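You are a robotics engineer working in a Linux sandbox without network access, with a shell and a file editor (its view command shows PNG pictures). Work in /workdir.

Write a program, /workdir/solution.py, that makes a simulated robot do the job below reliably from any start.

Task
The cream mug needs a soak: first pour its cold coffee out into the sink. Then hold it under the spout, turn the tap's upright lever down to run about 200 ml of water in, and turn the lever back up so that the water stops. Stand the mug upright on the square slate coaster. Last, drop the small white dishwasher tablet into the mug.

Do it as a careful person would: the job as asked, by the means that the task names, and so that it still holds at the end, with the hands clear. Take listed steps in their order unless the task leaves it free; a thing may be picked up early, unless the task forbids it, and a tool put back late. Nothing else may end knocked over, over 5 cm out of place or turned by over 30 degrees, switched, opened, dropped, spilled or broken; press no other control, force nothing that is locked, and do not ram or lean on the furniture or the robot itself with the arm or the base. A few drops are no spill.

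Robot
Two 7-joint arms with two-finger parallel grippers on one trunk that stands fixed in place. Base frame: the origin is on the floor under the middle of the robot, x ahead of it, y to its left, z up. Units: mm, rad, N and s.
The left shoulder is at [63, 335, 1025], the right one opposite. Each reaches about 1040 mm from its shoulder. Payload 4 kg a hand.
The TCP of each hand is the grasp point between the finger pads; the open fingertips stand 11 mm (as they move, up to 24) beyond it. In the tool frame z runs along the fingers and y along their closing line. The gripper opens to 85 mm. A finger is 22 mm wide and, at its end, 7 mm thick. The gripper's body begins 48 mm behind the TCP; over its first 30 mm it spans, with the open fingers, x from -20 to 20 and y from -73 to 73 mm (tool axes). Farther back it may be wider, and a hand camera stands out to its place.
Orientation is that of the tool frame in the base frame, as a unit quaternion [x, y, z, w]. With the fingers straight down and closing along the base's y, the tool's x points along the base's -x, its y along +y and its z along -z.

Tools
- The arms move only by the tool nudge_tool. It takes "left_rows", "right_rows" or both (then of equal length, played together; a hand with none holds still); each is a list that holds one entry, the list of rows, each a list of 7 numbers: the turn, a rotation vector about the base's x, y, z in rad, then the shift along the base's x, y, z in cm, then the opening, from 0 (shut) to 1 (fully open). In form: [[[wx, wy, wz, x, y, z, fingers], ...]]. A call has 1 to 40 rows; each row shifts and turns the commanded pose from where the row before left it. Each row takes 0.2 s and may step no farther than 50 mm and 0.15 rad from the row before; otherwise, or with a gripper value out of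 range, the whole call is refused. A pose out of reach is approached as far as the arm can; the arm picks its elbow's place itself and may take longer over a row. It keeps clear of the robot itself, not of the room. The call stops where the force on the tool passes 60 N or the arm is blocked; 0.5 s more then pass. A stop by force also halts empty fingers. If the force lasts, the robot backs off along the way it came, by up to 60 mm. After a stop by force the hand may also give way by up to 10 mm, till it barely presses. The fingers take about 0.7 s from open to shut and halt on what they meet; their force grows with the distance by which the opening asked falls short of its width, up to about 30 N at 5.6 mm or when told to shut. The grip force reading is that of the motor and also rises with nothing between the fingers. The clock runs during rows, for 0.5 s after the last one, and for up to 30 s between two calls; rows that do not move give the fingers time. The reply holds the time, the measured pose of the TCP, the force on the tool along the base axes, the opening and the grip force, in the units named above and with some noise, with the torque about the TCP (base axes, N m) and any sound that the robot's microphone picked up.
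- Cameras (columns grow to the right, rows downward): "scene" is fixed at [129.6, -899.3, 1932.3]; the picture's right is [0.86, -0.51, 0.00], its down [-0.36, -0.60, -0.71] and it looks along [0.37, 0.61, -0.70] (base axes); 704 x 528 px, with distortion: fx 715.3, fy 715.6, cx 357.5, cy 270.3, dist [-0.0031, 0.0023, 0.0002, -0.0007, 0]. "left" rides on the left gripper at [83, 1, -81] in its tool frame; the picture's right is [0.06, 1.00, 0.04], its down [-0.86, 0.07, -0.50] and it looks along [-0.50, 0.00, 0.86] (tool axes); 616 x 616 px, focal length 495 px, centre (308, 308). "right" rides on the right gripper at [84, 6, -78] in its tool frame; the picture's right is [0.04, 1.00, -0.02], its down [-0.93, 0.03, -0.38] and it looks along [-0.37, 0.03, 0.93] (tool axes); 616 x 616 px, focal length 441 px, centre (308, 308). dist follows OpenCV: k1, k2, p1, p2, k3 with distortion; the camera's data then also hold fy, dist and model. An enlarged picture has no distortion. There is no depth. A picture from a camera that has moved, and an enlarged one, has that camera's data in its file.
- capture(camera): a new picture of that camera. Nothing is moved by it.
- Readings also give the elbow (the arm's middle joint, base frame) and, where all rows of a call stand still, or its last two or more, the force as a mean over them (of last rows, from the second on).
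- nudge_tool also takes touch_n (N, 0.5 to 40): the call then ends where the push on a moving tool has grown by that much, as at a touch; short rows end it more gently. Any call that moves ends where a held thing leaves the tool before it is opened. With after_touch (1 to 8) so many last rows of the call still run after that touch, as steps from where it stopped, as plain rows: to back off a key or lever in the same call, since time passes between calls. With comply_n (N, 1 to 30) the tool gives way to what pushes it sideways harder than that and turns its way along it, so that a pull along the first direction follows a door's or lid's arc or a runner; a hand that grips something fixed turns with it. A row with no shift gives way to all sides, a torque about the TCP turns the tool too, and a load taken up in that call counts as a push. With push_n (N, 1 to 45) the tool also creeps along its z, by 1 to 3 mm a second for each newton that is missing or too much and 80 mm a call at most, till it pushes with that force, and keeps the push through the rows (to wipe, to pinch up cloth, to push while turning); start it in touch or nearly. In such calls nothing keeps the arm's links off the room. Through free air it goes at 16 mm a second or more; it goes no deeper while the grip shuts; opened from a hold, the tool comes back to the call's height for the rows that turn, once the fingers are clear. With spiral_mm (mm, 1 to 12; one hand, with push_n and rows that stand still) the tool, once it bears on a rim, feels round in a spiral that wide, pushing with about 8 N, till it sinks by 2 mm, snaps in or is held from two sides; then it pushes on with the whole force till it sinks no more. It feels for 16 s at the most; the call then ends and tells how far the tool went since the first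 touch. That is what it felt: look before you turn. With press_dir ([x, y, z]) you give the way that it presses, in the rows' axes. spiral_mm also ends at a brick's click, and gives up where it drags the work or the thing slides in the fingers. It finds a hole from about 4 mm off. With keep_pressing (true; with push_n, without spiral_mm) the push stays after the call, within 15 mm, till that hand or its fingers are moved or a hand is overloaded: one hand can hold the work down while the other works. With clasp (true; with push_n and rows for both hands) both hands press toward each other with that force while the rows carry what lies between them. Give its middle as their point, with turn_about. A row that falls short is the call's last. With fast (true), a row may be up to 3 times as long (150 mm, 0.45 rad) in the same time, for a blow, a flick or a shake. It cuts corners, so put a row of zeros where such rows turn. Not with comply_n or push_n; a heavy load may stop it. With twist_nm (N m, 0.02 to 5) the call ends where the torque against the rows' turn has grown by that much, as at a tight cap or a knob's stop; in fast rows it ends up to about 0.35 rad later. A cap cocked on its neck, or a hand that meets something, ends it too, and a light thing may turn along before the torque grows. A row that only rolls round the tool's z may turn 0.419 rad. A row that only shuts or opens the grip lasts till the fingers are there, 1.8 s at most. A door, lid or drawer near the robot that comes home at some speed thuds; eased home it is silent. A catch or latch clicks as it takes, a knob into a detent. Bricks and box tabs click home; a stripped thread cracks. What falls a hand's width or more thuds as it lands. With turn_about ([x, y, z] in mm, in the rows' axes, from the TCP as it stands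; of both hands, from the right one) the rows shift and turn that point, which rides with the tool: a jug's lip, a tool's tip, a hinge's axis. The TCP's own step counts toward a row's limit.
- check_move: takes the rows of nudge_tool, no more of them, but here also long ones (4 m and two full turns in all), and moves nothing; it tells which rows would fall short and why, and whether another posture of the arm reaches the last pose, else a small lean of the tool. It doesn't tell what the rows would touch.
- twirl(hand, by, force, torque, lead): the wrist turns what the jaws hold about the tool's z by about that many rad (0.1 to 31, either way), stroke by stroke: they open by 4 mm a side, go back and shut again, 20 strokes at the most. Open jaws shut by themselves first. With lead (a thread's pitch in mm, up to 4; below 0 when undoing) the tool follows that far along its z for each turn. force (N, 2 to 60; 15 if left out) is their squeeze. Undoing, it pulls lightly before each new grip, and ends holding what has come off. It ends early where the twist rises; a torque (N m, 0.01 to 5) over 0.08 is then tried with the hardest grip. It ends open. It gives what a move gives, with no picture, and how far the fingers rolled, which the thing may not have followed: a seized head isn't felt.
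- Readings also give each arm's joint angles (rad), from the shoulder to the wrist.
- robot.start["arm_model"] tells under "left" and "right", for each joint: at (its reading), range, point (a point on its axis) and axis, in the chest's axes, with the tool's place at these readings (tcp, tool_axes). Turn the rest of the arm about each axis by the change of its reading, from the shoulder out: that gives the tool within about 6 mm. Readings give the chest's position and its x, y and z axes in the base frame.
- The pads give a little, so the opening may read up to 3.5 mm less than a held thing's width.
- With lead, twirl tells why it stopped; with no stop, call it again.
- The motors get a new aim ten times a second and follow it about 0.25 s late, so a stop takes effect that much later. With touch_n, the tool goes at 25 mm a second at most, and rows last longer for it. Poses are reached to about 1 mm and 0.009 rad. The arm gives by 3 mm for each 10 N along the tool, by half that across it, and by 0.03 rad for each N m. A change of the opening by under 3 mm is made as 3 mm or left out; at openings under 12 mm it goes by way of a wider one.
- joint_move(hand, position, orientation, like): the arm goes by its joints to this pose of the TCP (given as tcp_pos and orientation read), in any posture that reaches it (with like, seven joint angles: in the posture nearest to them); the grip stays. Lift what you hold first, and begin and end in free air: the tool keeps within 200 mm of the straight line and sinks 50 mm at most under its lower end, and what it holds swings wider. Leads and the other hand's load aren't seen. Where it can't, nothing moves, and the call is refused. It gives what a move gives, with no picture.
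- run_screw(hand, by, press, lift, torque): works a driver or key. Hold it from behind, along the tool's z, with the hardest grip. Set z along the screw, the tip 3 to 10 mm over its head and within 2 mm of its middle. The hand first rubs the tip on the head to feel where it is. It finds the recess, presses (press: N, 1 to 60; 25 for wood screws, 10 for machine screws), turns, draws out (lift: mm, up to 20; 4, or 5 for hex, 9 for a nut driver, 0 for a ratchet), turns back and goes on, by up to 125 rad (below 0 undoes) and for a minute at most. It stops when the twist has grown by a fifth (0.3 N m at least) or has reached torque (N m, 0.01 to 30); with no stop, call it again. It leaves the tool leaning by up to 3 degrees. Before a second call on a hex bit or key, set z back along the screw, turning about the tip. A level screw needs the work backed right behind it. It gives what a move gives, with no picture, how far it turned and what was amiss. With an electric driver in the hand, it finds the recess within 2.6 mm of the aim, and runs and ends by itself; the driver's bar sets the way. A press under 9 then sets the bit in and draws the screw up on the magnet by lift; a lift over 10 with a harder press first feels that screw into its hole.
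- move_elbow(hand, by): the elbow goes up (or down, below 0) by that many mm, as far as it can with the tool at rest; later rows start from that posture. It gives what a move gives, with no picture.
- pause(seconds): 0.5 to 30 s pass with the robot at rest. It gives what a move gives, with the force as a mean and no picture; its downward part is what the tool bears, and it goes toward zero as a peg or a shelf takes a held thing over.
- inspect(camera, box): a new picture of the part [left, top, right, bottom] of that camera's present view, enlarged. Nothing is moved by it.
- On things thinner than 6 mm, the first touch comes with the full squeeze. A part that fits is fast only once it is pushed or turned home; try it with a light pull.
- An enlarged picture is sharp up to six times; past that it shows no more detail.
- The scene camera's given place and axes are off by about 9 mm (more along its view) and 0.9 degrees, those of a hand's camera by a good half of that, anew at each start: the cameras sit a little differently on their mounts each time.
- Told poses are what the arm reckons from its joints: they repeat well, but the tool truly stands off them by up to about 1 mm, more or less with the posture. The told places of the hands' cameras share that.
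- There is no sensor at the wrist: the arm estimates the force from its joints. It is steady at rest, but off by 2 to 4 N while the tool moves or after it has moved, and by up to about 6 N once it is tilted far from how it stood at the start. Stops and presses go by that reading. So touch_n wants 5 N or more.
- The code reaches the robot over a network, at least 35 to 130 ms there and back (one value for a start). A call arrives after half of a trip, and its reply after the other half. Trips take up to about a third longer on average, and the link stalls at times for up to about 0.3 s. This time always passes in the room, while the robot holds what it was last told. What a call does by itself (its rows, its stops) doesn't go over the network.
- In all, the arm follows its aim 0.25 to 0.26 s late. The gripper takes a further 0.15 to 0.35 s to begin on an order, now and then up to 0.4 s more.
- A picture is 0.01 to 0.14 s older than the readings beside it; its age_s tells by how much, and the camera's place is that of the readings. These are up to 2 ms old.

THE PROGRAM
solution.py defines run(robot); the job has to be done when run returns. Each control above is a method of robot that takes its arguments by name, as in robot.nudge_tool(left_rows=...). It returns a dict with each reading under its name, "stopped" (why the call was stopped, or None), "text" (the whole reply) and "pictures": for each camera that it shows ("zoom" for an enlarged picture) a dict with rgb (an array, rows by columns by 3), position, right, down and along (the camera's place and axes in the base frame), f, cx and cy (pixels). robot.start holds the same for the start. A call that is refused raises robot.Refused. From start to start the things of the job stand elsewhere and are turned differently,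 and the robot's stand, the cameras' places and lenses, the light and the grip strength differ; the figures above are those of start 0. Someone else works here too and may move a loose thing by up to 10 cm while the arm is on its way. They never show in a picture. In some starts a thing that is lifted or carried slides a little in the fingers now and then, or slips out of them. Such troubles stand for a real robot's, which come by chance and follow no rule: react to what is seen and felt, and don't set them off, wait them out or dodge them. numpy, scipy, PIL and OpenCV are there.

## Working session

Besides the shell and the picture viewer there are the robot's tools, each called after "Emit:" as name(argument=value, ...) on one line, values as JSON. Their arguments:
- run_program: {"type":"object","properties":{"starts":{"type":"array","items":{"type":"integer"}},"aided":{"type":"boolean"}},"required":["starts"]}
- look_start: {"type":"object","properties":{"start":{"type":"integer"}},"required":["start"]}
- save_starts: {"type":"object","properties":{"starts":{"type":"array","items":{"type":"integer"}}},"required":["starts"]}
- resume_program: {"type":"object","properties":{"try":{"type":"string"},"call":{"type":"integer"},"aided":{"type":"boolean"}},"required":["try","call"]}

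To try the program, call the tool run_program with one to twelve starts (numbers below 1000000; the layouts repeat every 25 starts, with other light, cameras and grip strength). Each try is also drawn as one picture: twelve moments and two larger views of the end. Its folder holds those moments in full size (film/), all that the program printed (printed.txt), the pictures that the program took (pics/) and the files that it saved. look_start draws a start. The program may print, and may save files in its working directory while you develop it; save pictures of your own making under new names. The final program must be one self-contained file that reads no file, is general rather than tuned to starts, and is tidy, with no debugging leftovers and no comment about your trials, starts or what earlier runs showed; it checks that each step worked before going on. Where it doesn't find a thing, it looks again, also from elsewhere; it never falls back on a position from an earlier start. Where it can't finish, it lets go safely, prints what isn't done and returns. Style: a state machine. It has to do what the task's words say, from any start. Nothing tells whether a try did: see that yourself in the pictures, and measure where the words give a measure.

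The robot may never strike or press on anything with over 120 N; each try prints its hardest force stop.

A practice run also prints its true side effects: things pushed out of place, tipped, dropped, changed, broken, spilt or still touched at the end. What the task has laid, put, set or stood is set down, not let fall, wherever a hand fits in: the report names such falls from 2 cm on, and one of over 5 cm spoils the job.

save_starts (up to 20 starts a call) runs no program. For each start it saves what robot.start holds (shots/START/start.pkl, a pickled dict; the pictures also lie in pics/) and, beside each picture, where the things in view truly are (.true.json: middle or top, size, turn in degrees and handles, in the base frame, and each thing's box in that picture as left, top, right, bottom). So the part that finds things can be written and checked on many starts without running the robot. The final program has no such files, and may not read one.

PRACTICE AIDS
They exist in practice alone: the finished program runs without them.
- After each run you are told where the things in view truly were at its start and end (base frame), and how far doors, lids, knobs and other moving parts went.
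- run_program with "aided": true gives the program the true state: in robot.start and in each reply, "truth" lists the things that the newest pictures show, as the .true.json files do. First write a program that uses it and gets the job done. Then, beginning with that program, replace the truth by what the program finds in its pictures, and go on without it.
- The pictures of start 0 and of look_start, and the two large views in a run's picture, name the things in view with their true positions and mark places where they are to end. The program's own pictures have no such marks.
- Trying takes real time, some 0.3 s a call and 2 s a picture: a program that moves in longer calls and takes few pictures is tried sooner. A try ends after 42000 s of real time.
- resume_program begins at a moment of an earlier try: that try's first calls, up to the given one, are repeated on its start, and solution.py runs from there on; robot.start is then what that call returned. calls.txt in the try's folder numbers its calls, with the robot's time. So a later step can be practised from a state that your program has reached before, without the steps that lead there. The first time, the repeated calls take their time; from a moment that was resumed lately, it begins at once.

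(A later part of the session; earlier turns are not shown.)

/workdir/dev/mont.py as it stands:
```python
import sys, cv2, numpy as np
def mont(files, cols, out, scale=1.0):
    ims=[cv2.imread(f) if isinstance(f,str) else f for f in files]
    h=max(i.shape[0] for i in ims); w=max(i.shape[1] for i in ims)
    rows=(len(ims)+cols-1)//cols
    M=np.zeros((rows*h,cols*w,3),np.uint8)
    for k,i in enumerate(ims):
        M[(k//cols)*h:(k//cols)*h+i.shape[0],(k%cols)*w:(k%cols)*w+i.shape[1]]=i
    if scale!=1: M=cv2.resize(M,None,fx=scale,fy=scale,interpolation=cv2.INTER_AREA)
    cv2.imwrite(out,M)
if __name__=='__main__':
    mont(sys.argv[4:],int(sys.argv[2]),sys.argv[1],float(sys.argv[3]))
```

```bash
cd /workdir/dev; sed -n 1,520p p5_job.py
```

```text
# ------------------------------------------------------------------------------------- the tap

WATER_ML, WATER_LEAST, WATER_MOST = 200.0, 182.0, 232.0


class Lever:
    """The tap's lever in a hand's grip. Logs its angle over time, since the flow goes with the angle."""
    ROW_S, DELAY_S, STEP = 0.2, 0.25, 5 * DEG
    PLAY = 1.5 * DEG    # the lean at which the water begins to run

    def __init__(self, arm, kitchen, viewpoint, view, earlier):
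        """`earlier` is the grip before this one, if that may have left the tap open."""
        self.arm, self.kitchen, self.viewpoint = arm, kitchen, viewpoint
        self.upright_view = earlier.upright_view if earlier else view
        self.drag, self.regrips = (earlier.drag, earlier.regrips + 1) if earlier else (0.0, 0)
        self.idle_force = arm.reading("wrist_force")
        self.grip = self.aimed = arm.pose
        self.aim, self.lag = 0.0, 3 * DEG
        self.log, self.is_held = [], False

    def seize(self, angle):
        """Shuts the fingers on the rod, which leans by this angle, and gives way to any side load."""
        width = self.arm.set_opening(0)
        across = self.arm.axes[:, 1]
        load = (self.arm.reading("wrist_force") - self.idle_force) @ across
        if abs(load) > 6:
            self.arm.send([np.append(np.zeros(3), 0.015 * load * across)] + [np.zeros(6)])
        self.aimed = self.arm.pose
        self.grip = self.aimed - (lever_pose(self.kitchen, self.aimed, angle, 0.0) - self.aimed)
        self.grip[5], self.aim = 0.0, angle
        self.is_held = 6 < width < 19

    @property
    def angle(self):
        """The lean that has the rod midway between the pads, wherever it has slid along them."""
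        angles = np.arange(-5, 45, 0.05) * DEG
        spoke = self.kitchen.point(Kitchen.LEVER_GRIP) - self.kitchen.point(Kitchen.LEVER_PIVOT)
        shifts = Rotation.from_rotvec(np.outer(angles, -self.kitchen.axes[:, 1])).apply(spoke) - spoke
        return angles[np.argmin(np.abs((self.grip[:3] + shifts - self.arm.tcp) @ self.arm.axes[:, 1]))]

    @property
    def force(self):
        return abs((self.arm.reading("wrist_force") - self.idle_force) @ self.kitchen.axes[:, 0])

    def hand_pose(self, aim, angle):
        """The arm is soft across its reach. Aiming off that way puts the load on a pad's face, not on its friction."""
        bearing = self.arm.bearing(self.grip)
        most = np.interp(wrap(self.grip[3] - bearing) / DEG, (27, 55), (22, 0))
        push = np.clip((angle - aim) / (4 * DEG), -1, 1)
        return moved(lever_pose(self.kitchen, self.grip, aim, angle), push * most * heading(bearing - np.pi / 2))

    def swing(self, aim):
        """Carries the aim round the pivot; the arm gives under the load, so the lever lags behind."""
        before = self.angle
        aims = np.linspace(self.aim, aim, int(np.ceil(abs(aim - self.aim) / self.STEP + 1e-6)) + 1)

        def angles():
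            return np.maximum(np.clip(before, aims - self.lag, aims + self.lag), 0)

        poses = np.array([self.hand_pose(*pair) for pair in zip(aims, angles())])[1:]
        stopped = self.arm.follow([poses], aim=self.aimed)
        if stopped:
            self.aim, self.aimed = self.angle, self.arm.pose
            raise Setback(f"the lever hand stopped: {stopped}")
        self.aim, self.aimed = aim, poses[-1]
        if aim > before + 2 * DEG:
            self.lag, self.drag = np.clip(aim - self.angle, 0, 10 * DEG), self.force
        times = self.arm.link.clock - 0.5 + self.DELAY_S - self.ROW_S * np.arange(len(aims))[::-1]
        self.log += list(zip(times, np.maximum(angles() - self.PLAY, 0)))

    def swept(self, until):
        """The lever's angle beyond its play, summed over time, in rad s."""
        times, angles = np.array(self.log + [(max(until, self.log[-1][0]), self.log[-1][1])]).T
        return np.sum(np.diff(times) * (angles[1:] + angles[:-1]) / 2)

    def closing_sweep(self):
        """What a closing that begins now will add to that sum."""
        speed, opened = self.STEP / self.ROW_S, max(self.angle - self.PLAY, 0)
        return opened * (0.1 + self.DELAY_S + (self.aim - self.angle + self.lag + opened / 2) / speed)

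    def open(self, angle):
        if not self.log:
            self.swing(11 * DEG)
        self.swing(angle + self.lag)

    def press_home(self):
        """Pushes the lever on in ever smaller steps, until it is upright or stalls at its stop."""
        upright = -DEG * (2.5 if self.regrips else 1)   # the pads give, and a lever gripped leaning is less well known
        for _ in range(14):
            before, spare = self.angle, 56 - norm(self.arm.reading("wrist_force"))
            if before < upright or (spare < 4 and before < DEG):
                return
            step = min(0.8 * max(before, 0) + np.clip(spare / 20, 0.4, 2) * DEG, 3 * DEG)
            self.swing(self.aim - step)
            is_pressed = self.force > max(self.drag + 20, 34) or self.angle - self.aim > self.lag + 8 * DEG
            if self.angle < DEG and before - self.angle < 0.1 * step and is_pressed:
                return

    def ease(self):
        """Takes most of the push off the upright lever. A part stays, so that nothing draws it back."""
        eased = moved(self.aimed, 0.6 * (self.arm.tcp - self.aimed[:3]) * (1, 1, 0))
        self.arm.follow([np.array([(self.aimed + eased) / 2, eased])], aim=self.aimed)
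        self.aim, self.aimed, ahead = self.angle, eased, heading(self.grip[3])
        self.grip = moved(self.grip, (self.arm.tcp - self.grip[:3]) @ ahead * ahead)

    def shut(self):
        """Turns the lever up against its stop."""
        for _ in range(2):
            with suppress(Setback):     # a stop by force may back the hand off, and the lever with it
                self.swing(min(self.aim, 2 * DEG - self.lag))
                self.press_home()
                return self.ease()
            self.lag = 0.0

    def let_go(self):
        self.arm.set_opening(LEVER_OPENING)
        self.is_held = False
        self.arm.run(self.arm.straight([self.viewpoint], (18.0, 0.1)), aim=self.aimed)


# ------------------------------------------------------------------------------------- the job

@dataclass
class Hold:
    """The mug in a hand: the plan's grip, and where the mug was last seen in the tool frame."""
    arm: Arm
    grip: int
    turn: int
    planned_pitch: float
    handle: float       # its azimuth from the hand's
    rim: np.ndarray
    axis: np.ndarray
    doubts: int = 0     # how often setting it down was broken off
    setbacks: int = 0

    @property
    def pitch(self):
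        """The hand's pitch that has the mug upright."""
        return np.arctan2(-self.axis[2], self.axis[0])

    def corrected(self, pose):
        """The pose that has the mug where the planned pose would have had it."""
        rim = pose[:3] + rim_offset(pose[3], self.planned_pitch)
        pose = make_pose(rim, pose[3], self.pitch)
        return moved(pose, -tool_axes(pose) @ self.rim)

    @property
    def is_poor(self):
        rim = tool_axes(make_pose(np.zeros(3), 0.0, self.pitch)) @ self.rim
        return rim[2] < 12 or rim[0] > 15 or abs(self.pitch - self.planned_pitch) > 14 * DEG


class State(Enum):
    SURVEY = auto()
    PICK_MUG = auto()
    CARRY_MUG = auto()
    POUR = auto()
    FILL = auto()
    FILL_STANDING = auto()
    SET_DOWN = auto()
    CHECK_MUG = auto()
    PICK_TABLET = auto()
    DROP_TABLET = auto()
    RECOVER = auto()
    DONE = auto()


class Job:
    """Each state has a method, which does its step, checks it and returns the next state."""
    MOST_STEPS, MOST_SETBACKS = 90, 12
    SCENE_DOUBT = 18.0      # a smaller shift of a thing may be no more than the scene camera's error
    # Sets of stations to look at the worktop from: u, v, distance, pitch, and azimuth from u, in degrees.
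    SEARCHES = (((-10, -360, 480, 40, 15), (-170, -340, 450, 55, 0), (-80, -560, 480, 45, -30)),
                ((90, -400, 400, 35, -20), (-150, -560, 400, 55, 20), (-110, -300, 400, 45, -45)),
                ((0, 0, 420, 45, 0), (-100, 380, 480, 45, 0)))

    def __init__(self, robot):
        self.link = Link(robot)
        self.arms = {hand: Arm(self.link, hand) for hand in HANDS}
        self.eyes = Eyes(self.link, self.arms)
        self.kitchen = self.mug = self.coaster = self.tablet = None
        self.clutter = []
        self.surveyed, self.setbacks = False, 0
        self.is_cramped = False             # no way was found lately, so paths may pass closer to things
        self.parked = set()
        self.plan = self.hold = self.lever = None
        self.mug_penalties = Counter()      # added costs of the grips that served badly, so that others are tried
        self.tablet_penalties = Counter()   # the same, by the hand's pitch
        self.tablet_hold = None             # the arm, and the tablet's middle in its tool frame
        self.contents, self.water = Contents.SLOPS, 0.0
        self.flow = 115.0                   # ml/s for each rad of the lever, until it is measured
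        self.tap_hand = None                # the hand that opened the tap, until it is seen shut
        self.has_fallen = False             # the mug slipped out, and has not been set down since
        self.placings = 0                   # how often it was stood on the coaster; each time it may be less central
        self.on_coaster = self.tablet_dropped = self.tablet_in = False

    def run(self):
        steps = {
            State.SURVEY: self.survey,
            State.PICK_MUG: self.pick_mug,
            State.CARRY_MUG: self.carry_mug,
            State.POUR: self.pour,
            State.FILL: self.fill,
            State.FILL_STANDING: self.fill_standing,
            State.SET_DOWN: self.set_down,
            State.CHECK_MUG: self.check_mug,
            State.PICK_TABLET: self.pick_tablet,
            State.DROP_TABLET: self.drop_tablet,
            State.RECOVER: self.recover,
        }
        state = State.SURVEY
        try:
            for _ in range(self.MOST_STEPS):
                if state is State.DONE or self.setbacks > self.MOST_SETBACKS:
                    break
                print(f"{self.link.clock:6.1f} s  {state.name}")
                try:
                    state = steps[state]()
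                except Setback as setback:
                    print(f"          {setback}")
                    state, self.setbacks = State.RECOVER, self.setbacks + setback.weight
                    self.is_cramped = isinstance(setback, NoWay)
        finally:
            self.finish()

    # Moving about

    def other(self, arm):
        return self.arms[HANDS[1 - HANDS.index(arm.name)]]

    def obstacles(self, arm=None, without=()):
        loose = [self.mug if self.hold is None else None,
                 None if self.tablet_hold or self.tablet_dropped else self.tablet]
        posts = [post for thing in loose if thing and not any(thing is x for x in without) for post in thing.posts()]
        return Obstacles(self.kitchen, self.clutter + posts, arm and self.other(arm).present_balls(),
                         Obstacles.margin / (2 if self.is_cramped else 1))

    def park_pose(self, arm):
        bearing = arm.side * np.clip(arm.side * self.kitchen.yaw + 50 * DEG, 25 * DEG, 90 * DEG)
        place = arm.shoulder + 400 * heading(bearing)
        return make_pose((place[0], place[1], self.kitchen.top + 330), bearing, 80 * DEG)

    def obstacles_alone(self, arm):
        """The obstacles for this arm as they will be once the other one is parked."""
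        other = self.other(arm)
        return replace(self.obstacles(), balls=other.planned_balls(self.park_pose(other)))

    def park(self, arm):
        if arm.name in self.parked:
            return
        pose, bearing = self.park_pose(arm), arm.bearing(arm.tcp)
        # Failing that pose, any other will do that is high and near the shoulder: there the joints may swing freely.
        goals = [pose] + [make_pose(np.append(arm.shoulder[:2], pose[2]) + reach * heading(bearing), arm.pose[3], pitch)
                          for reach in (430, 520, 600) for pitch in (arm.pose[4], 50 * DEG, 25 * DEG)]
        obstacles = self.obstacles(arm)
        paths = (arm.route(goal, obstacles, thorough=thorough) for goal in goals for thorough in (False, True))
        path = next((path for path in paths if path is not None), None)
        if path is None:
            arm.raise_elbow(10)
            raise NoWay(f"no clear way back for the {arm.name} arm")
        arm.run(path)
        if not arm.unwind(pose):
            self.straighten(arm, arm.tcp)
            arm.unwind(pose)
        self.parked.add(arm.name)

    def holds_mug(self, arm):
        return self.hold is not None and self.hold.arm is arm

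    def straighten(self, arm, toward):
        """Unwinds the joints where the hand is in line with the forearm, so that a held mug stays upright."""
        pitch, most_tilt = (self.hold.pitch, 16 * DEG) if self.holds_mug(arm) else (10 * DEG, np.pi)
        for bearing, lean in itertools.product((arm.bearing(toward), self.park_pose(arm)[3]), (0.32, -0.34)):
            pose = arm.straight_wrist_pose(bearing, pitch, lean)
            if self.obstacles(arm).gap(arm.planned_balls(pose, load=arm.load)) > 50:
                path = arm.route(pose, self.obstacles(arm), pace=Arm.SMOOTH, thorough=True)
                if path is not None:
                    self.parked.discard(arm.name)
                    arm.run(path)
                    arm.raise_elbow(8)
                    arm.unwind(pose, most_tilt)
                    return
        if arm.reading("elbow")[2] > self.kitchen.top + 260:        # a lower elbow may free a joint from its stop
            arm.move_elbow(arm.elbow_room(-70))

    def prepare(self, arm, goal, attempt):
        """Readies the arm for a way to the goal; later attempts begin from other, unwound postures."""
        if attempt == 1 and not self.holds_mug(arm):
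            self.park(arm)
        elif attempt:
            self.straighten(arm, arm.tcp if attempt == 1 else goal)
        arm.raise_elbow(10 if attempt else 70)

    def travel(self, options, aim, alone=True):
        """Takes the first of the options (arm, goal, poses to follow it, tag) with a clear way; returns its tag."""
        options = list(options)
        for attempt in range(3):
            prepared = set()
            for rank, (arm, goal, then, tag) in enumerate(options if attempt else options[:4]):
                if arm not in prepared:
                    prepared.add(arm)
                    if alone:
                        self.park(self.other(arm))
                    self.prepare(arm, goal, attempt)
                pace, reserve = Arm.SMOOTH if arm.grip == 0 else Arm.BRISK, 0.2 if attempt else 0.5
                path = arm.route(goal, self.obstacles(arm), then, pace, False, reserve)
                if path is None and rank % 5 == 0:
                    path = arm.route(goal, self.obstacles(arm), then, pace, True, reserve)
                if path is not None:
                    self.parked.discard(arm.name)
                    self.is_cramped = False
                    arm.run(path)
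                    arm.raise_elbow(70)
                    if not then or arm.can_go_on([], then, self.obstacles(arm)):
                        return tag
        raise NoWay(f"found no clear way {aim}")

    def look_at(self, target, distance, pitch, azimuth=None, hands=HANDS, opening=FULL_OPENING):
        """A picture of the target by the camera of whichever free hand gets the better view."""
        options = [(cost + 0.3 * (hand in self.parked), self.arms[hand], pose) for hand in hands
                   for cost, pose in views(self.arms[hand], self.eyes.mounts[hand], target, distance, pitch,
                                           self.obstacles_alone(self.arms[hand]), azimuth)]
        options.sort(key=lambda option: option[0])
        arm = self.travel(((arm, pose, (), arm) for _, arm, pose in options), "to a viewpoint")
        arm.open_to(opening)
        return self.eyes.snap(arm.name)

    def scan(self, stations):
        """Pictures of the worktop from as many of these stations as can be reached."""
        pictures = []
        for u, v, distance, pitch, turn in stations:
            with suppress(NoWay):
                target, azimuth = self.kitchen.point((u, v, 0)), self.kitchen.yaw + turn * DEG
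                pictures.append(self.look_at(target, distance, pitch * DEG, azimuth))
        return pictures

    def see(self, find, pictures, near=None):
        """Finds a thing close to its last place, else anywhere in these pictures; or None."""
        bodies = post_bodies([(top, 0.8 * radius) for top, radius in self.clutter], self.kitchen)
        if find is not find_mug and self.mug and not self.hold:
            bodies += mug_bodies(self.mug)
        pictures = [picture.without(bodies) for picture in pictures]
        return (near and find(pictures, self.kitchen, near)) or find(pictures, self.kitchen)

    def locate(self, find, name, pictures=(), near=None):
        """As see(), but failing that it looks all over the worktop, from other places each time."""
        thing = self.see(find, pictures or [self.eyes.snap("scene")], near)
        for stations in self.SEARCHES:
            thing = thing or self.see(find, self.scan(stations) + [self.eyes.snap("scene")])
        if not thing:
            raise Lost(f"the {name} is not to be seen")
        return thing

    def grounded(self, mug):
        """The mug at the very level of what it stands on."""
        if mug is None or mug.foot[2] < self.kitchen.top - 50:
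            return mug
        on_coaster = self.coaster and norm((mug.foot - self.coaster.top)[:2]) < self.coaster.size[0] / 2
        return replace(mug, foot=np.append(mug.foot[:2], self.coaster.top[2] if on_coaster else self.kitchen.top))

    def see_mug(self, *cameras):
        return self.grounded(self.see(find_mug, [self.eyes.snap(camera) for camera in cameras], self.mug))

    def notice_moves(self, *cameras):
        """Looks whether the coaster or the tablet is somewhere else by now."""
        pictures, before = [self.eyes.snap(camera) for camera in cameras], (self.coaster, self.tablet)

        def newest(find, known):
            seen = self.see(find, pictures, known)
            return seen if seen and (not known or norm(seen.top - known.top) > self.SCENE_DOUBT) else known

        self.coaster = newest(find_coaster, self.coaster)
        if not self.tablet_dropped:
            self.tablet = newest(find_tablet, self.tablet)
        return self.coaster is not before[0] or self.tablet is not before[1]

    def hover_pose(self, arm, near):
        """Where to stop for a look on the way to the pose near a thing."""
        inward = -heading(arm.bearing(near))
        poses = np.array([moved(near, 50 * np.cos(near[4]) * UP, back=80), moved(near, 70 * UP + 60 * inward),
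                          moved(near, 70 * UP), moved(near, 30 * UP + 40 * inward), near])
        return poses[np.argmin(np.minimum(arm.strain(poses, self.obstacles(arm)), [9, 9, 9, 9, 5]) + np.arange(5) / 4)]

    def withdraw(self, arm):
        """Draws the open hand back from between things."""
        near = moved(arm.pose, back=STAND_OFF)
        for pose in (near, moved(near, -40 * heading(arm.bearing(near))), moved(arm.pose, 40 * UP)):
            poses = np.vstack([arm.pose, *arm.straight([pose], Arm.SMOOTH)])
            gaps = arm.gaps(poses, Obstacles(self.kitchen, self.clutter), arm.high_elbow(poses)[0])
            if gaps.min() > min(gaps[0] - 2, 1) and arm.rehearse(poses) is not None:
                return arm.go(pose, pace=(18.0, 0.1))

    # States

    def spot_sink(self):
        """The kitchen, roughly. If no camera shows it, the hands go up and aside for the next try."""
        for camera in ("scene", *HANDS):
            kitchen = find_sink(self.eyes.snap(camera))
            if kitchen:
                return kitchen
        for arm in self.arms.values():
            bearing = arm.side * (45 - 30 * (self.setbacks % 3)) * DEG
            arm.unwind(make_pose(arm.shoulder + 380 * heading(bearing) + 240 * UP, bearing, 55 * DEG))
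        raise Setback("the sink is not to be seen")

    def survey(self):
        self.kitchen = rough = self.spot_sink()
        # Until the worktop has been looked at, the arms keep above anything that may stand on it.
        self.clutter = [(rough.point((0, v, 225)), 280.0) for v in (-800, -520, 520, 800)]
        for arm in self.arms.values():
            if arm.unwind(self.park_pose(arm)):
                self.parked.add(arm.name)
        overviews, pictures = [self.eyes.snap("scene")], []
        for arm in self.arms.values():
            for turn, opening in ((40, 25.0), (5, FULL_OPENING)):
                azimuth = rough.yaw - arm.side * (turn + 12 * (self.setbacks % 3)) * DEG
                pictures.append(self.look_at(rough.point((10, 0, 0)), 560, 30 * DEG, azimuth, [arm.name], opening))
            overviews.append(self.eyes.snap("scene"))   # the arms hide another part of the sink in each
        kitchen = self.eyes.measure_kitchen(pictures, rough)
        if not kitchen:
            self.park(arm)
            raise Setback("the hand cameras don't confirm the sink")
        self.kitchen = kitchen
        self.eyes.align_scene(overviews, kitchen)
        pictures = self.scan(self.SEARCHES[0]) + overviews[:1]
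        self.mug = find_mug(pictures, kitchen)
        self.clutter = find_clutter([p.without(mug_bodies(self.mug) if self.mug else []) for p in pictures], kitchen)
        self.surveyed = True
        self.tablet = self.see(find_tablet, pictures)
        self.coaster = self.see(find_coaster, pictures)
        return State.PICK_MUG

    def pick_mug(self):
        for arm in self.arms.values():      # parking unwinds the joints, which is hard to do with the mug in hand
            self.park(arm)
        self.mug = self.grounded(self.mug or self.locate(find_mug, "mug"))
        self.coaster = self.coaster or self.locate(find_coaster, "coaster")
        self.plan = MugPlan(self.arms, self.mug, self.coaster, self.obstacles(without=[self.mug]))

        def options():
            for grip, turn, azimuth in self.plan.picks(self.contents, self.mug_penalties):
                hand, pitch = self.plan.grips[grip]
                pose = mug_grip(self.mug, self.mug.foot, azimuth, pitch)
                near = moved(pose, back=STAND_OFF)
                yield (self.arms[hand], self.hover_pose(self.arms[hand], near), (near, pose, moved(pose, LIFT * UP)),
                       (self.arms[hand], grip, turn, azimuth, pitch))

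        arm, grip, turn, azimuth, pitch = self.travel(options(), "to the mug")
        arm.open_to(FULL_OPENING)
        planned, hover = self.mug, arm.pose
        for close in (False, True):
            self.mug = self.see_mug(arm.name)
            if not self.mug or norm((self.mug.foot - planned.foot)[:2]) > 14 \
                    or abs(wrap(self.mug.handle - planned.handle)) > 12 * DEG:
                print("          the mug is not as it was seen before")
                self.mug_penalties[grip] += 0.1 if self.mug else 0.5
                if close:
                    arm.go(hover)
                return State.PICK_MUG
            pose = mug_grip(self.mug, self.mug.foot, azimuth, pitch)
            arm.go(moved(pose, back=52 if close else STAND_OFF))
        if arm.feel(pose, 10):
            self.mug_penalties[grip] += 1
            raise Setback("the hand met something on its way round the mug")
        width = arm.set_opening(0)
        if abs(width - 2 * self.mug.radius) > 4:
            self.mug_penalties[grip] += 1
            arm.set_opening(FULL_OPENING)
            raise Setback(f"the fingers shut to {width:.0f} mm, which is not the mug's width")
        rim = (self.mug.rim - arm.tcp) @ arm.axes * (1, 0, 1)
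        self.hold = Hold(arm, grip, turn, pitch, self.mug.handle - azimuth, rim, UP @ arm.axes)
        arm.load = mug_load(self.mug, self.contents, pitch, self.hold.handle)
        self.on_coaster = False
        self.watch_hold()
        lifted = moved(pose, LIFT * UP)
        if arm.overload(lifted, arm.load.mass) > 0:
            arm.brace(self.kitchen.top + 150)
        seated = self.hold.rim
        arm.go(moved(pose, 14 * UP), pace=(5.0, 0.05))
        self.watch_hold()
        if norm(self.hold.rim - seated) < 6:
            arm.go(lifted, pace=Arm.SLOW)
            self.watch_hold()
        if norm(self.hold.rim - seated) > 6:
            print("          the mug slid in the fingers")
            self.lower_mug(self.mug.foot[2], self.mug.handle, 10)
            return State.PICK_MUG
        if arm.overload(lifted, arm.load.mass) > 0:
            arm.go(arm.drawn_in(lifted, arm.load.mass), pace=Arm.SLOW)
        return State.CARRY_MUG

    def has_mug(self):
        return self.hold.arm.grip == 0 and self.hold.arm.opening > 2 * self.mug.radius - 12

    def watch_hold(self):
        """Sees how the mug sits in the fingers now, and what is in it."""
        if not self.has_mug():
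            raise Setback("the mug has left the fingers")
        arm, hold = self.hold.arm, self.hold
        picture = self.eyes.snap(arm.name)
        inside = look_into_held(picture, self.mug.scale, arm.tcp + arm.axes @ hold.rim, arm.axes @ hold.axis,
                                arm.axes[:, 1])
        hold.rim, hold.axis = (inside.rim - arm.tcp) @ arm.axes, inside.axis @ arm.axes
        grip = hold.corrected(mug_grip(self.mug, np.zeros(3), 0.0, hold.planned_pitch))
        arm.load = replace(arm.load, balls=mug_balls(self.mug, grip, hold.handle, CARRY - LIFT))
        return inside

    def carry_mug(self):
        self.watch_hold()
        if self.hold.is_poor or not self.plan.can_act(self.contents, self.hold.grip, self.hold.turn):
            return State.SET_DOWN
        return State.POUR if self.contents is Contents.SLOPS else State.FILL

    def pour(self):
        hold, arm = self.hold, self.hold.arm
        ways = pours(arm, self.mug, hold.pitch, hold.handle, self.obstacles())
        pose, tipped = self.travel(((arm, way[1], (way[2], way[1]), way[1:]) for way in ways), "over the bowl")
        self.watch_hold()
        if hold.is_poor:
            return State.SET_DOWN
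```

```bash
cd /workdir/dev; sed -n 520,935p p5_job.py
```

```text
            return State.SET_DOWN
        arm.go(tipped, pace=(10.0, 0.075))
        self.link.call("pause", seconds=2.5)
        arm.go(pose, pace=Arm.BRISK)
        inside = self.watch_hold()
        if inside.is_dark or (inside.volume or 0) > 50:
            raise Setback("the mug is not empty yet")
        self.contents, self.water = Contents.NOTHING, 0.0
        return State.CARRY_MUG

    def take_lever(self, arm, grips, alone):
        """Goes to the lever, sees just where it is, and grips it."""
        def options():
            for grip in grips:
                pulled = lever_pose(self.kitchen, grip, LEVER_ANGLE, LEVER_ANGLE)
                near = moved(grip, back=STAND_OFF)
                pushed = lever_pose(self.kitchen, grip, LEVER_PUSH, 0.0)
                yield arm, self.hover_pose(arm, near), (near, grip, pulled, pushed), grip

        arm.open_to(LEVER_OPENING)
        grip = self.travel(options(), "to the lever", alone)
        pictures = [self.eyes.snap(arm.name)]
        viewpoint = moved(grip, back=STAND_OFF)
        arm.go(viewpoint)
        pictures.append(self.eyes.snap(arm.name))
        seen = find_lever(pictures, self.kitchen, 45 * DEG if self.tap_hand else 0.0)
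        if not seen:
            raise Setback("the lever is not to be seen")
        shift, angle = seen
        grip = moved(lever_pose(self.kitchen, grip, angle, angle), shift)
        arm.go(moved(grip, back=36))
        if arm.feel(grip, 10):
            raise Setback("the hand met something on its way round the lever")
        self.lever = Lever(arm, replace(self.kitchen, origin=self.kitchen.origin + shift), viewpoint, pictures[-1],
                           self.tap_hand and self.lever)
        self.lever.seize(angle)
        if not self.lever.is_held:
            arm.set_opening(LEVER_OPENING)
            raise Setback("the fingers missed the lever")

    def leave_lever(self):
        """Lets the lever go and sees that it stands as it did at first."""
        lever, self.tap_hand = self.lever, self.lever.arm
        lever.let_go()
        turn = lever_turn(lever.upright_view, self.eyes.snap(lever.arm.name), lever.kitchen)
        note('lever turn', round(turn / DEG, 1)) #DBG
        if turn > (0.9 + 0.4 * lever.regrips) * DEG:
            raise Setback("the lever is not quite upright")
        self.tap_hand = None

    def run_water(self, target, watched):
        """Opens the tap and shuts it as the mug gets to the target; a held mug is watched meanwhile."""
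        lever, amount = self.lever, target - self.water
        before = lever.swept(self.link.clock) if lever.log else 0.0
        self.tap_hand, flows = lever.arm, [self.flow]
        lever.open(np.clip(lever.PLAY + amount / (5 * self.flow), 7 * DEG, 15 * DEG))
        for _ in range(40):
            began = self.link.clock
            seen = self.watch_hold().volume if watched else None
            swept = lever.swept(self.link.clock) - before
            if seen is not None and max(seen - self.water, self.flow * swept) > 55:
                flows.append((seen - self.water) / swept)
                self.flow = np.clip(np.median(flows), 45, 250)
            lever.arm.send(np.zeros((1, 6)))
            left = amount / self.flow - (lever.swept(self.link.clock) - before) - lever.closing_sweep()
            wait = left / max(lever.angle - lever.PLAY, 2 * DEG)
            if wait < self.link.clock - began + 0.7:
                time.sleep(float(max(wait, 0)))
                break
        lever.shut()
        return lever.swept(self.link.clock) - before

    def judge_water(self, seen, added=0.0):
        """Takes in a reading of the mug, after about so much more has run."""
        before, self.water = self.water, self.water + added if seen is None else seen * (seen > 50)
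        print(f"          the mug holds {self.water:.0f} ml")
        # In a brimful mug there is no waterline to see, so a reading that falls means too much as well.
        if self.water > WATER_MOST or self.water < before + added / 4 - 30:
            self.contents = Contents.SLOPS
        elif self.water >= WATER_LEAST:
            self.contents = Contents.WATER

    def fill(self):
        hold, holder = self.hold, self.hold.arm
        holder.load = replace(holder.load, mass=Contents.WATER.value)
        setups = self.plan.setups[hold.grip]
        holds = list({tuple(pose): pose for _, pose, _ in setups}.values())
        pose = self.travel(((holder, hold.corrected(pose), (), pose) for pose in holds), "under the spout")
        self.judge_water(self.watch_hold().volume)
        if self.contents is not Contents.NOTHING or hold.is_poor:
            return State.CARRY_MUG
        self.take_lever(self.other(holder), [grip for _, p, grip in setups if np.array_equal(p, pose)], False)
        for _ in range(3):
            if self.contents is Contents.NOTHING:
                self.watch_hold()
                if norm(hold.corrected(pose)[:3] - holder.tcp) > 6 or abs(hold.pitch - holder.pose[4]) > 5 * DEG:
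                    holder.follow(holder.straight([hold.corrected(pose)], Arm.SLOW))
                swept = self.run_water(WATER_ML, watched=True)
                self.judge_water(self.watch_hold().volume, self.flow * swept)
        self.leave_lever()
        if (self.watch_hold().volume or 0) > self.water + 20:
            self.tap_hand, self.contents = self.other(holder), Contents.NOTHING
            raise Setback("the water still runs")
        return State.CARRY_MUG

    def gauge_standing_mug(self):
        picture = self.look_at(self.mug.rim, 330, 35 * DEG)
        self.mug = self.locate(find_mug, "mug", [picture], self.mug)
        return look_into_standing(picture, self.mug).volume

    def is_under_spout(self):
        return self.mug is not None and norm((self.mug.foot - self.kitchen.point(Kitchen.OUTLET))[:2]) < 20

    def fill_standing(self):
        levers = [(cost, self.arms[hand], grip) for hand in HANDS for grip, cost in zip(*self.plan.levers[hand])]
        if not levers:
            raise Setback("neither hand reaches the lever")
        arm = min(levers, key=lambda lever: lever[0])[1]
        print("          the hands can't reach spout and lever at once, so the mug stands under the spout")
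        self.take_lever(arm, self.plan.levers[arm.name][0][:12], True)
        # No camera watches the water here, so a first part tells the flow for the rest.
        before, swept = self.water, self.run_water(min(WATER_ML, self.water + 130), watched=False)
        self.leave_lever()
        self.judge_water(self.gauge_standing_mug(), self.flow * swept)
        if self.water > before + 60:
            self.flow = np.clip((self.water - before) / swept, 45, 250)
        return State.FILL_STANDING if self.contents is Contents.NOTHING and self.is_under_spout() else State.PICK_MUG

    def stand_mug(self, puts, wary=False):
        """Stands the held mug on the first of these (spot, azimuth) that it gets to; returns that spot.

        If wary it looks once more from there, and returns None if things have been moved.
        """
        hold, arm = self.hold, self.hold.arm

        def options():
            for spot, azimuth in puts:
                pose = mug_grip(self.mug, self.plan.spots[spot], azimuth, hold.planned_pitch)
                down = hold.corrected(pose)
                above = moved(down, CARRY * UP)
                yield arm, arm.drawn_in(above, arm.load.mass), (above, down, moved(down, back=STAND_OFF)), (spot, pose)

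        spot, pose = self.travel(options(), "to stand the mug down")
        self.watch_hold()
        if wary and spot != MugPlan.BOWL and self.notice_moves(arm.name, "scene"):
            print("          things are not where they were seen before")
            return None
        down = hold.corrected(pose)
        if arm.overload(down, arm.load.mass) > 0:
            arm.brace(self.kitchen.top + 150)
        arm.go(moved(down, LIFT * UP), pace=Arm.SLOW)
        self.lower_mug(self.plan.spots[spot][2], pose[3] + hold.handle, 14 if spot == MugPlan.BOWL else 6)
        return spot

    def lower_mug(self, level, handle, doubt):
        """Lowers the mug until it touches, at about this level, and lets it go."""
        hold, arm = self.hold, self.hold.arm

        def clearance():
            return (arm.tcp + arm.axes @ hold.rim - self.mug.rim + self.mug.foot)[2] - level

        touched = clearance() > doubt + 5 and arm.feel(moved(arm.pose, (doubt + 3 - clearance()) * UP), 12)
        if touched:
            self.watch_hold()
            if clearance() > doubt + 5:
                arm.go(moved(arm.pose, LIFT * UP), pace=Arm.SLOW)
                raise Setback("the mug met something on its way down")
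        else:
            arm.follow(arm.straight([moved(arm.pose, -(clearance() + doubt) * UP)], (1.6, 0.03)), touch_n=7)
        self.has_fallen = False
        self.mug = replace(self.mug, foot=np.append((arm.tcp + arm.axes @ hold.rim)[:2], level), handle=handle)
        self.let_mug_go()
        self.withdraw(arm)

    def let_mug_go(self):
        arm, self.hold = self.hold.arm, None
        arm.load = NO_LOAD
        arm.set_opening(FULL_OPENING)

    def set_down(self):
        hold, arm = self.hold, self.hold.arm
        self.park(self.other(arm))
        self.notice_moves("scene")
        self.plan = MugPlan(self.arms, self.mug, self.coaster, self.obstacles())
        puts = self.plan.puts(self.contents, hold.grip, hold.turn, leeway=1 + self.setbacks)
        spot = self.stand_mug(puts or self.plan.refuges(hold.grip, hold.turn), wary=hold.doubts < 3)
        if spot is None:
            hold.doubts += 1
            return State.SET_DOWN
        if spot == MugPlan.COASTER:
            self.placings += 1
            return State.CHECK_MUG
        self.mug = self.see_mug(arm.name)
        return State.FILL_STANDING if spot == MugPlan.BOWL and self.is_under_spout() else State.PICK_MUG

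    def check_mug(self):
        """Sees that the mug stands on the coaster and, once the tablet is dropped, that it lies inside."""
        picture = self.look_at((self.mug.foot + self.mug.rim) / 2, 270, (50 + 10 * (self.setbacks % 3)) * DEG)
        before, self.mug = self.mug, self.grounded(self.locate(find_mug, "mug", [picture], self.mug))
        if not self.on_coaster or norm(self.mug.foot - before.foot) > 5:
            self.coaster = self.locate(find_coaster, "coaster", [picture], self.coaster)
        leeway = np.interp(self.placings, (2, 4), (12, 22))
        self.on_coaster = not self.has_fallen and norm((self.mug.foot - self.coaster.top)[:2]) < leeway
        volume = look_into_standing(picture, self.mug).volume
        if not self.tablet_dropped:
            if volume and volume < min(self.water - 25, WATER_LEAST) and self.placings < 3:
                print("          the mug has lost water")
                self.contents = Contents.NOTHING
            self.water = volume or self.water
        elif not self.tablet_in:
            self.tablet_in = holds_tablet(picture, self.mug) or (volume or 0) > self.water + 16
            if not self.tablet_in:
                self.tablet = self.locate(find_tablet, "tablet")
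                self.tablet_dropped = False
        if not self.on_coaster or self.contents is not Contents.WATER:
            return State.PICK_MUG
        return State.DONE if self.tablet_in else State.PICK_TABLET

    def tablet_drops(self, arm, middle):
        """(cost, pose) that have the held tablet at the mug's mouth, best first. Deeper in, the fingers could wedge."""
        turn, pitch, height = combinations(np.arange(-60, 61, 20) * DEG, np.arange(5, 86, 10) * DEG, (5, 14, 26))
        poses = make_pose(self.mug.rim + height[:, None] * UP, arm.bearing(self.mug.rim) + turn, pitch)
        poses = moved(poses, -tool_axes(poses) @ middle)
        costs = np.max([arm.strain(p, self.obstacles(), 45.0) for p in (poses, moved(poses, 35 * UP))], 0)
        costs = np.where(height > 26 - 36 * pitch, costs + height / 30, np.inf)
        return [(costs[i], poses[i]) for i, in best(costs, 10)]

    def tablet_picks(self):
        """(cost, arm, grip, width), best first; a hand that can't take it on to the mug comes last."""
        grips, widths, skews = tablet_grips(self.tablet)
        obstacles, picks = self.obstacles(without=[self.tablet]), []
        obstacles.posts += [(top - 3 * UP, radius) for top, radius in self.coaster.posts()]
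        for arm in self.arms.values():
            onward = min((cost for cost, _ in self.tablet_drops(arm, np.array([0, 0, 18.0]))), default=10.0)
            # Low things are covered generously, and the hand feels its way, so at need it may come closer to them.
            costs = np.min([np.max([arm.strain(poses, obstacles.trimmed(trim), 62.0) + trim / 3 for poses in (
                grips, moved(grips, back=STAND_OFF), moved(grips, LIFT * UP))], 0) for trim in (0, 8, 16, 24)], 0)
            costs += onward + 0.5 * np.cos(grips[:, 4]) + widths / 60 + (skews / (12 * DEG)) ** 2
            costs += [self.tablet_penalties[pitch] for pitch in grips[:, 4]]
            picks += [(costs[i], arm, grips[i], widths[i]) for i, in best(costs, 8)]
        return sorted(picks, key=lambda pick: pick[0])

    def pick_tablet(self):
        self.tablet = self.tablet or self.locate(find_tablet, "tablet")

        def options():
            for _, arm, grip, width in self.tablet_picks():
                near = moved(grip, back=STAND_OFF)
                yield arm, self.hover_pose(arm, near), (near, grip, moved(grip, LIFT * UP)), (arm, grip, width)

        arm, grip, width = self.travel(options(), "to the tablet")
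        arm.open_to(FULL_OPENING)
        planned, hover = self.tablet, arm.pose
        for close in (False, True):
            self.tablet = self.see(find_tablet, [self.eyes.snap(arm.name)], self.tablet)
            if not self.tablet or norm((self.tablet.top - planned.top)[:2]) > 14:
                print("          the tablet is not where it was seen before")
                self.tablet_penalties[grip[4]] += 0.05 if self.tablet else 0.2
                if close:
                    arm.go(hover)
                return State.PICK_TABLET
            grips, widths, _ = tablet_grips(self.tablet)
            same = np.argmin(np.abs(wrap(grips[:, 3:5] - grip[3:5])).sum(1) + np.abs(widths - width) / 30)
            grip, width = grips[same], widths[same]
            if close:
                arm.set_opening(width + 24)
            arm.go(moved(grip, back=24 if close else STAND_OFF))
        if arm.feel(grip, 8):
            if norm(arm.tcp - grip[:3]) > 7:
                self.tablet_penalties[grip[4]] += 0.2
                raise Setback("the hand met something on its way round the tablet")
            arm.go(moved(arm.pose, 3 * UP))
        held = arm.set_opening(0)
        if not min(self.tablet.size[:2]) - 6 < held < width + 6:
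            raise Setback(f"the fingers shut to {held:.0f} mm, which is not the tablet's width")
        self.tablet_hold = arm, (self.tablet.top - UP * self.tablet.size[2] / 2 - arm.tcp) @ arm.axes
        arm.load = Load(np.array([[*self.tablet_hold[1], 22.0]]), 0.0)
        arm.go(moved(grip, LIFT * UP), pace=Arm.SLOW)
        return State.DROP_TABLET

    def has_tablet(self):
        return self.tablet_hold[0].grip == 0 and self.tablet_hold[0].opening > 9

    def let_tablet_go(self, gap):
        arm, self.tablet_hold = self.tablet_hold[0], None
        arm.load = NO_LOAD
        arm.set_opening(arm.opening + gap)

    def lay_tablet(self, spots):
        """Lays the held tablet on the first of these spots that the hand gets to."""
        arm, middle = self.tablet_hold
        poses = [make_pose(spot + UP * self.tablet.size[2] / 2, arm.bearing(spot), arm.pose[4]) for spot in spots]
        poses = [moved(pose, -tool_axes(pose) @ middle) for pose in poses]
        azimuth = arm.pose[3]
        spot, pose = self.travel(((arm, moved(pose, LIFT * UP), (pose,), (spot, pose))
                                  for spot, pose in zip(spots, poses)), "to lay the tablet down")
        arm.feel(pose, 7)
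        self.let_tablet_go(20)
        self.tablet = replace(self.tablet, top=spot + UP * self.tablet.size[2], yaw=self.tablet.yaw + pose[3] - azimuth)
        self.withdraw(arm)
        arm.set_opening(FULL_OPENING)

    def drop_tablet(self):
        arm, middle = self.tablet_hold
        if not self.has_tablet():
            raise Setback("the tablet has left the fingers")
        drops = self.tablet_drops(arm, middle)
        if not drops:
            # Out of this hand's reach: hand it over by way of a spot that is near both shoulders.
            spots = MugPlan.free_spots(self.mug, self.coaster, self.obstacles())
            self.lay_tablet(sorted(spots, key=lambda spot: max(norm(spot - a.shoulder) for a in self.arms.values())))
            return State.PICK_TABLET
        pose = self.travel(((arm, moved(pose, 35 * UP), (pose,), pose) for _, pose in drops), "over the mug")
        if not self.has_tablet():
            raise Setback("the tablet has left the fingers")
        mug = self.see_mug(arm.name, "scene")
        if mug and norm((mug.foot - self.mug.foot)[:2]) > self.SCENE_DOUBT:
            print("          the mug is not where it was seen before")
            self.mug = mug
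            return State.DROP_TABLET
        if arm.feel(pose, 7) and self.has_tablet():
            raise Setback("the hand met something over the mug")
        self.let_tablet_go(9)
        self.tablet_dropped = True
        arm.go(moved(pose, 35 * UP), pace=Arm.SLOW)
        arm.set_opening(FULL_OPENING)
        return State.CHECK_MUG

    def secure_tap(self):
        """Shuts the tap if it may be running; the water then has to be gauged anew."""
        if self.tap_hand and self.contents is Contents.WATER:
            self.contents = Contents.NOTHING
        if self.tap_hand and not self.lever.is_held:
            obstacles = self.obstacles(self.tap_hand)
            self.take_lever(self.tap_hand, lever_grips(self.tap_hand, obstacles)[0][:12], self.hold is None)
        if self.lever and self.lever.is_held:
            try:
                self.lever.shut()
            finally:
                self.leave_lever()

    def free_hands(self):
        """Forgets what has left the fingers, and draws the empty hands back and opens them."""
        if self.hold and not self.has_mug():
            self.let_mug_go()
            self.mug, self.has_fallen = None, True
        if self.tablet_hold and not self.has_tablet():
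            self.tablet_dropped = norm((self.tablet_hold[0].tcp - self.mug.rim)[:2]) < 70
            self.let_tablet_go(20)
            self.tablet = None
        busy = [self.hold and self.hold.arm, self.tablet_hold and self.tablet_hold[0]]
        for arm in self.arms.values():
            if arm not in busy and arm.name not in self.parked:
                if arm.grip == 0:
                    arm.set_opening(arm.opening + 20)
                if arm.tcp[2] < self.kitchen.top + 160:
                    self.withdraw(arm)
                self.park(arm)
            if arm not in busy:
                arm.open_to(FULL_OPENING)

    def recover_hold(self):
        """Rights the held mug; if the arm doesn't get away with it, stands it back to take it in another way."""
        hold, arm = self.hold, self.hold.arm
        hold.setbacks += 1
        if abs(arm.pose[5]) > 0.01:
            arm.go(moved(arm.pose, roll=-arm.pose[5]))
        if hold.setbacks < 2 or norm((arm.tcp + arm.axes @ hold.rim - self.mug.foot)[:2]) > 20:
            return State.CARRY_MUG
        self.mug_penalties[hold.grip] += 4.5
        self.lower_mug(self.mug.foot[2], arm.pose[3] + hold.handle, 14)
        return State.PICK_MUG

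    def recover(self):
        if not self.surveyed:
            return State.SURVEY
        self.secure_tap()
        self.free_hands()
        if self.hold:
            return self.recover_hold()
        if self.tablet_hold:
            return State.DROP_TABLET
        self.mug = self.mug or self.locate(find_mug, "mug")
        if self.contents is Contents.WATER and self.mug.foot[2] > self.kitchen.top - 50:
            return State.CHECK_MUG
        if self.contents is Contents.NOTHING and self.is_under_spout():
            self.judge_water(self.gauge_standing_mug())
        return State.FILL_STANDING if self.contents is Contents.NOTHING and self.is_under_spout() else State.PICK_MUG

    def put_all_down(self):
        if self.hold:
            self.stand_mug(self.plan.refuges(self.hold.grip, self.hold.turn))
        if self.tablet_hold:
            spots = MugPlan.free_spots(self.mug, self.coaster, self.obstacles())
            self.lay_tablet(sorted(spots, key=lambda spot: norm(spot - self.tablet_hold[0].tcp)))

    def finish(self):
        """Leaves the tap shut and the hands empty and clear, and says what isn't done."""
        if self.surveyed:
            for step in (self.secure_tap, self.free_hands, self.put_all_down, self.free_hands):
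                try:
                    step()
                except Setback as setback:
                    print(f"          {setback}")
        undone = [step for step, done in (
            ("pouring the mug out", self.contents is not Contents.SLOPS),
            ("running the water in", self.contents is Contents.WATER),
            ("shutting the tap", self.tap_hand is None),
            ("standing the mug on the coaster", self.on_coaster),
            ("dropping the tablet in", self.tablet_in),
            ("clearing the hands", len(self.parked) == len(HANDS))) if not done]
        print("Not done: " + "; ".join(undone) if undone else "The job is done.")


def run(robot):
    Job(robot).run()
```

```bash
cd /workdir; cat runs/037_start157/log.txt | tail -60; sed -n 55,70p runs/037_start157/calls.txt | cut -c1-250; cat dev/r3.py; cat dev/pk.py
```

```text
               . snap 47 right recover-locate-scan-look_at
            to a viewpoint: right #0/20 at [-278.  194.  267.] az 47 pitch 30 err 0.7 q [ 0.6  0.7 -1.2  1.2  0.6  0.6  0.1]
               . snap 48 right recover-locate-scan-look_at
               . snap 49 scene recover-locate
               . mug False [(0, 0.0, array([-318., -900.,    0.])), (0, 0.0, array([-312., -900.,    0.]))]
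          the mug is not to be seen
 242.5 s  RECOVER
               . snap 50 scene recover-locate
               . mug False [(1, 0.46, array([ 85., 436.,  -0.])), (1, 0.46, array([   7.,  -69., -170.]))]
            to a viewpoint: right #0/20 at [-217. -363.  307.] az 1 pitch 40 err 1.0 q [ 0.2  0.7 -0.6  0.7  0.2  1.   0.3]
               . snap 51 right recover-locate-scan-look_at
            to a viewpoint: right #0/20 at [-314. -338.  311.] az 0 pitch 50 err 1.2 q [ 0.1  0.5 -0.7  0.9  0.2  1.2  0.2]
               . snap 52 right recover-locate-scan-look_at
            to a viewpoint: right #0/20 at [-264. -466.  307.] az -26 pitch 40 err 1.2 q [ 0.2  0.6 -0.4  0.8  0.3  0.9 -0.1]
               . snap 53 right recover-locate-scan-look_at
               . snap 54 scene recover-locate
               . mug False [(3, 0.23, array([ 121., -787.,    0.])), (3, 0.23, array([ 150., -765.,    0.]))]
            to a viewpoint: right #0/20 at [-114. -346.  206.] az -14 pitch 30 err 1.5 q [ 0.4  0.8 -0.3  0.9  0.5  0.4 -0.3]
               . snap 55 right recover-locate-scan-look_at
            to a viewpoint: right #0/20 at [-322. -563.  237.] az 2 pitch 40 err 1.6 q [-0.3  0.9 -1.   0.7  0.2  1.   0.7]
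               . snap 56 right recover-locate-scan-look_at
            to a viewpoint: right #0/20 at [-262. -222.  239.] az -26 pitch 40 err 1.7 q [ 0.7  0.4 -0.3  1.3  0.7  0.8 -0.9]
               . snap 57 right recover-locate-scan-look_at
               . snap 58 scene recover-locate
               . mug False [(7, 0.27, array([ 157., -759.,   -0.])), (6, 0.21, array([ 117., -791.,   -0.]))]
            to a viewpoint: right #0/20 at [-179.  -24.  254.] az 8 pitch 40 err 1.1 q [ 0.7  0.6 -0.6  0.9  0.6  0.8 -0.3]
               . snap 59 right recover-locate-scan-look_at
            to a viewpoint: right #0/20 at [-278.  193.  267.] az 47 pitch 30 err 0.8 q [ 0.6  0.7 -1.1  1.2  0.5  0.5  0.2]
               . snap 60 right recover-locate-scan-look_at
               . snap 61 scene recover-locate
               . mug False [(0, 0.0, array([-318., -900.,    0.])), (0, 0.0, array([-312., -900.,    0.]))]
          the mug is not to be seen
 277.7 s  RECOVER
               . snap 62 scene recover-locate
               . mug False [(1, 0.46, array([ 85., 436.,  -0.])), (1, 0.46, array([   6.,  -69., -170.]))]
            to a viewpoint: right #0/20 at [-219. -363.  309.] az 1 pitch 40 err 2.4 q [ 0.2  0.7 -0.6  0.7  0.1  1.   0.3]
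               . snap 63 right recover-locate-scan-look_at
            to a viewpoint: right #0/20 at [-311. -338.  309.] az 0 pitch 50 err 2.6 q [ 0.1  0.5 -0.6  0.9  0.1  1.2  0.3]
               . snap 64 right recover-locate-scan-look_at
            to a viewpoint: right #0/20 at [-265. -466.  308.] az -26 pitch 40 err 0.6 q [ 0.2  0.6 -0.3  0.8  0.3  0.9 -0.1]
               . snap 65 right recover-locate-scan-look_at
               . snap 66 scene recover-locate
               . mug False [(3, 0.21, array([ 151., -765.,    0.])), (2, 0.21, array([ 122., -783.,    0.]))]
            to a viewpoint: right #0/20 at [-114. -346.  204.] az -14 pitch 30 err 0.5 q [ 0.5  0.8 -0.3  0.9  0.4  0.4 -0.3]
               . snap 67 right recover-locate-scan-look_at
            to a viewpoint: right #0/20 at [-322. -562.  237.] az 2 pitch 40 err 1.0 q [-0.3  0.8 -1.   0.7  0.2  1.   0.7]
               . snap 68 right recover-locate-scan-look_at
            to a viewpoint: right #0/20 at [-263. -223.  238.] az -26 pitch 40 err 0.6 q [ 0.7  0.4 -0.2  1.3  0.7  0.8 -0.9]
               . snap 69 right recover-locate-scan-look_at
               . snap 70 scene recover-locate
               . mug False [(6, 0.26, array([ 160., -762.,   -0.])), (4, 0.21, array([ 112., -801.,    0.]))]
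            to a viewpoint: right #0/20 at [-180.  -24.  255.] az 8 pitch 40 err 0.5 q [ 0.7  0.6 -0.6  0.9  0.6  0.8 -0.3]
               . snap 71 right recover-locate-scan-look_at
            to a viewpoint: right #0/20 at [-277.  193.  267.] az 47 pitch 30 err 0.7 q [ 0.6  0.7 -1.1  1.2  0.4  0.6  0.2]
               . snap 72 right recover-locate-scan-look_at
               . snap 73 scene recover-locate
               . mug False [(0, 0.0, array([-318., -900.,    0.])), (0, 0.0, array([-312., -900.,    0.]))]
          the mug is not to be seen
Not done: running the water in; standing the mug on the coaster; dropping the tablet in
               . kitchen [608.3 467.3 929.3] 47.09413004169336 1.027787925346914
55 145.0 s capture
56 153.3 s nudge_tool
57 153.4 s capture
58 154.2 s capture
59 154.3 s capture
60 156.6 s nudge_tool
61 159.1 s nudge_tool
62 161.9 s nudge_tool
63 162.9 s nudge_tool
64 164.6 s nudge_tool
65 164.7 s capture
66 169.4 s nudge_tool
67 177.2 s nudge_tool
68 177.2 s capture
69 181.8 s nudge_tool
70 181.9 s capture
import pickle,glob,numpy as np,sys
d=pickle.load(open(glob.glob('/workdir/runs/028_start172/s54_*')[0],'rb')); path=pickle.load(open('/tmp/path.pkl','rb'))
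st=pickle.load(open('/workdir/runs/028_start172/start.pkl','rb'))
src=''.join(open(f'/workdir/dev/{p}.py').read() for p in ['p1_base','p2_arm','p3_vision','p4_plan'])
open('/workdir/solution.py','w').write(src+f'''
def note(*a): print('    ',*a)
def run(robot):
    np.set_printoptions(precision=2,suppress=True)
    L=Link(robot); L.readings['arm_model']={st['arm_model']!r}; a=Arm(L,'right'); a.grip=0
    P=np.array({np.vstack(path[1:]).tolist()})
    def look(n=1):
        ps=[]
        for i in range(n):
            ps.append(Picture(L.call('capture',camera='right')['pictures']['right'],'right')); print('      ',L.clock,a.tcp,a.reading('wrist_force'))
        for p in ps:
            p.correct(np.array({d['errors']['right'].tolist()}))
            look_into_held(p,{d['job']['mug']['scale']},a.tcp+a.axes@np.array({d['hold'][0].tolist()}),a.axes@np.array({d['hold'][1].tolist()}),a.axes[:,1])
    def fine(part,k):
        X=np.vstack([a.pose,part]); s=np.linspace(0,len(part),int(k*len(part))+1)[1:]
        return np.array([np.interp(s,np.arange(len(X)),c) for c in X.T]).T
    def do(part,n=1):
        t=L.clock; a.follow([part]); print(len(part),round(L.clock-t,1),a.reading('joint angles'),a.tcp-part[-1,:3],turn_between(tool_axes(part[-1]),a.axes)/DEG); look(n)
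    {sys.argv[1]}
''')
import sys,pickle,cv2,glob
from mont import mont
def load(f): return pickle.load(open(f,'rb'))
def rd(r):
    r=str(r)
    if '.' in r:
        a,b=r.split('.'); return f'/workdir/runs/{int(a):03d}_start{b}'
    return glob.glob(f'/workdir/runs/{int(r):03d}_*')[0]
def get(r,n): return load(glob.glob(f'{rd(r)}/s{int(n):02d}_*.pkl')[0])
if __name__=='__main__':
    ims=[]; r=sys.argv[1]
    for n in sys.argv[4:]:
        if ':' in n: r,n=n.split(':')
        i=get(r,n)['pic']['rgb'][...,::-1].copy(); cv2.putText(i,f'{r}:{n}',(5,22),0,0.8,(255,255,0),2); ims.append(i)
    mont(ims,int(sys.argv[2]),'/workdir/dev/m.png',float(sys.argv[3]))
```

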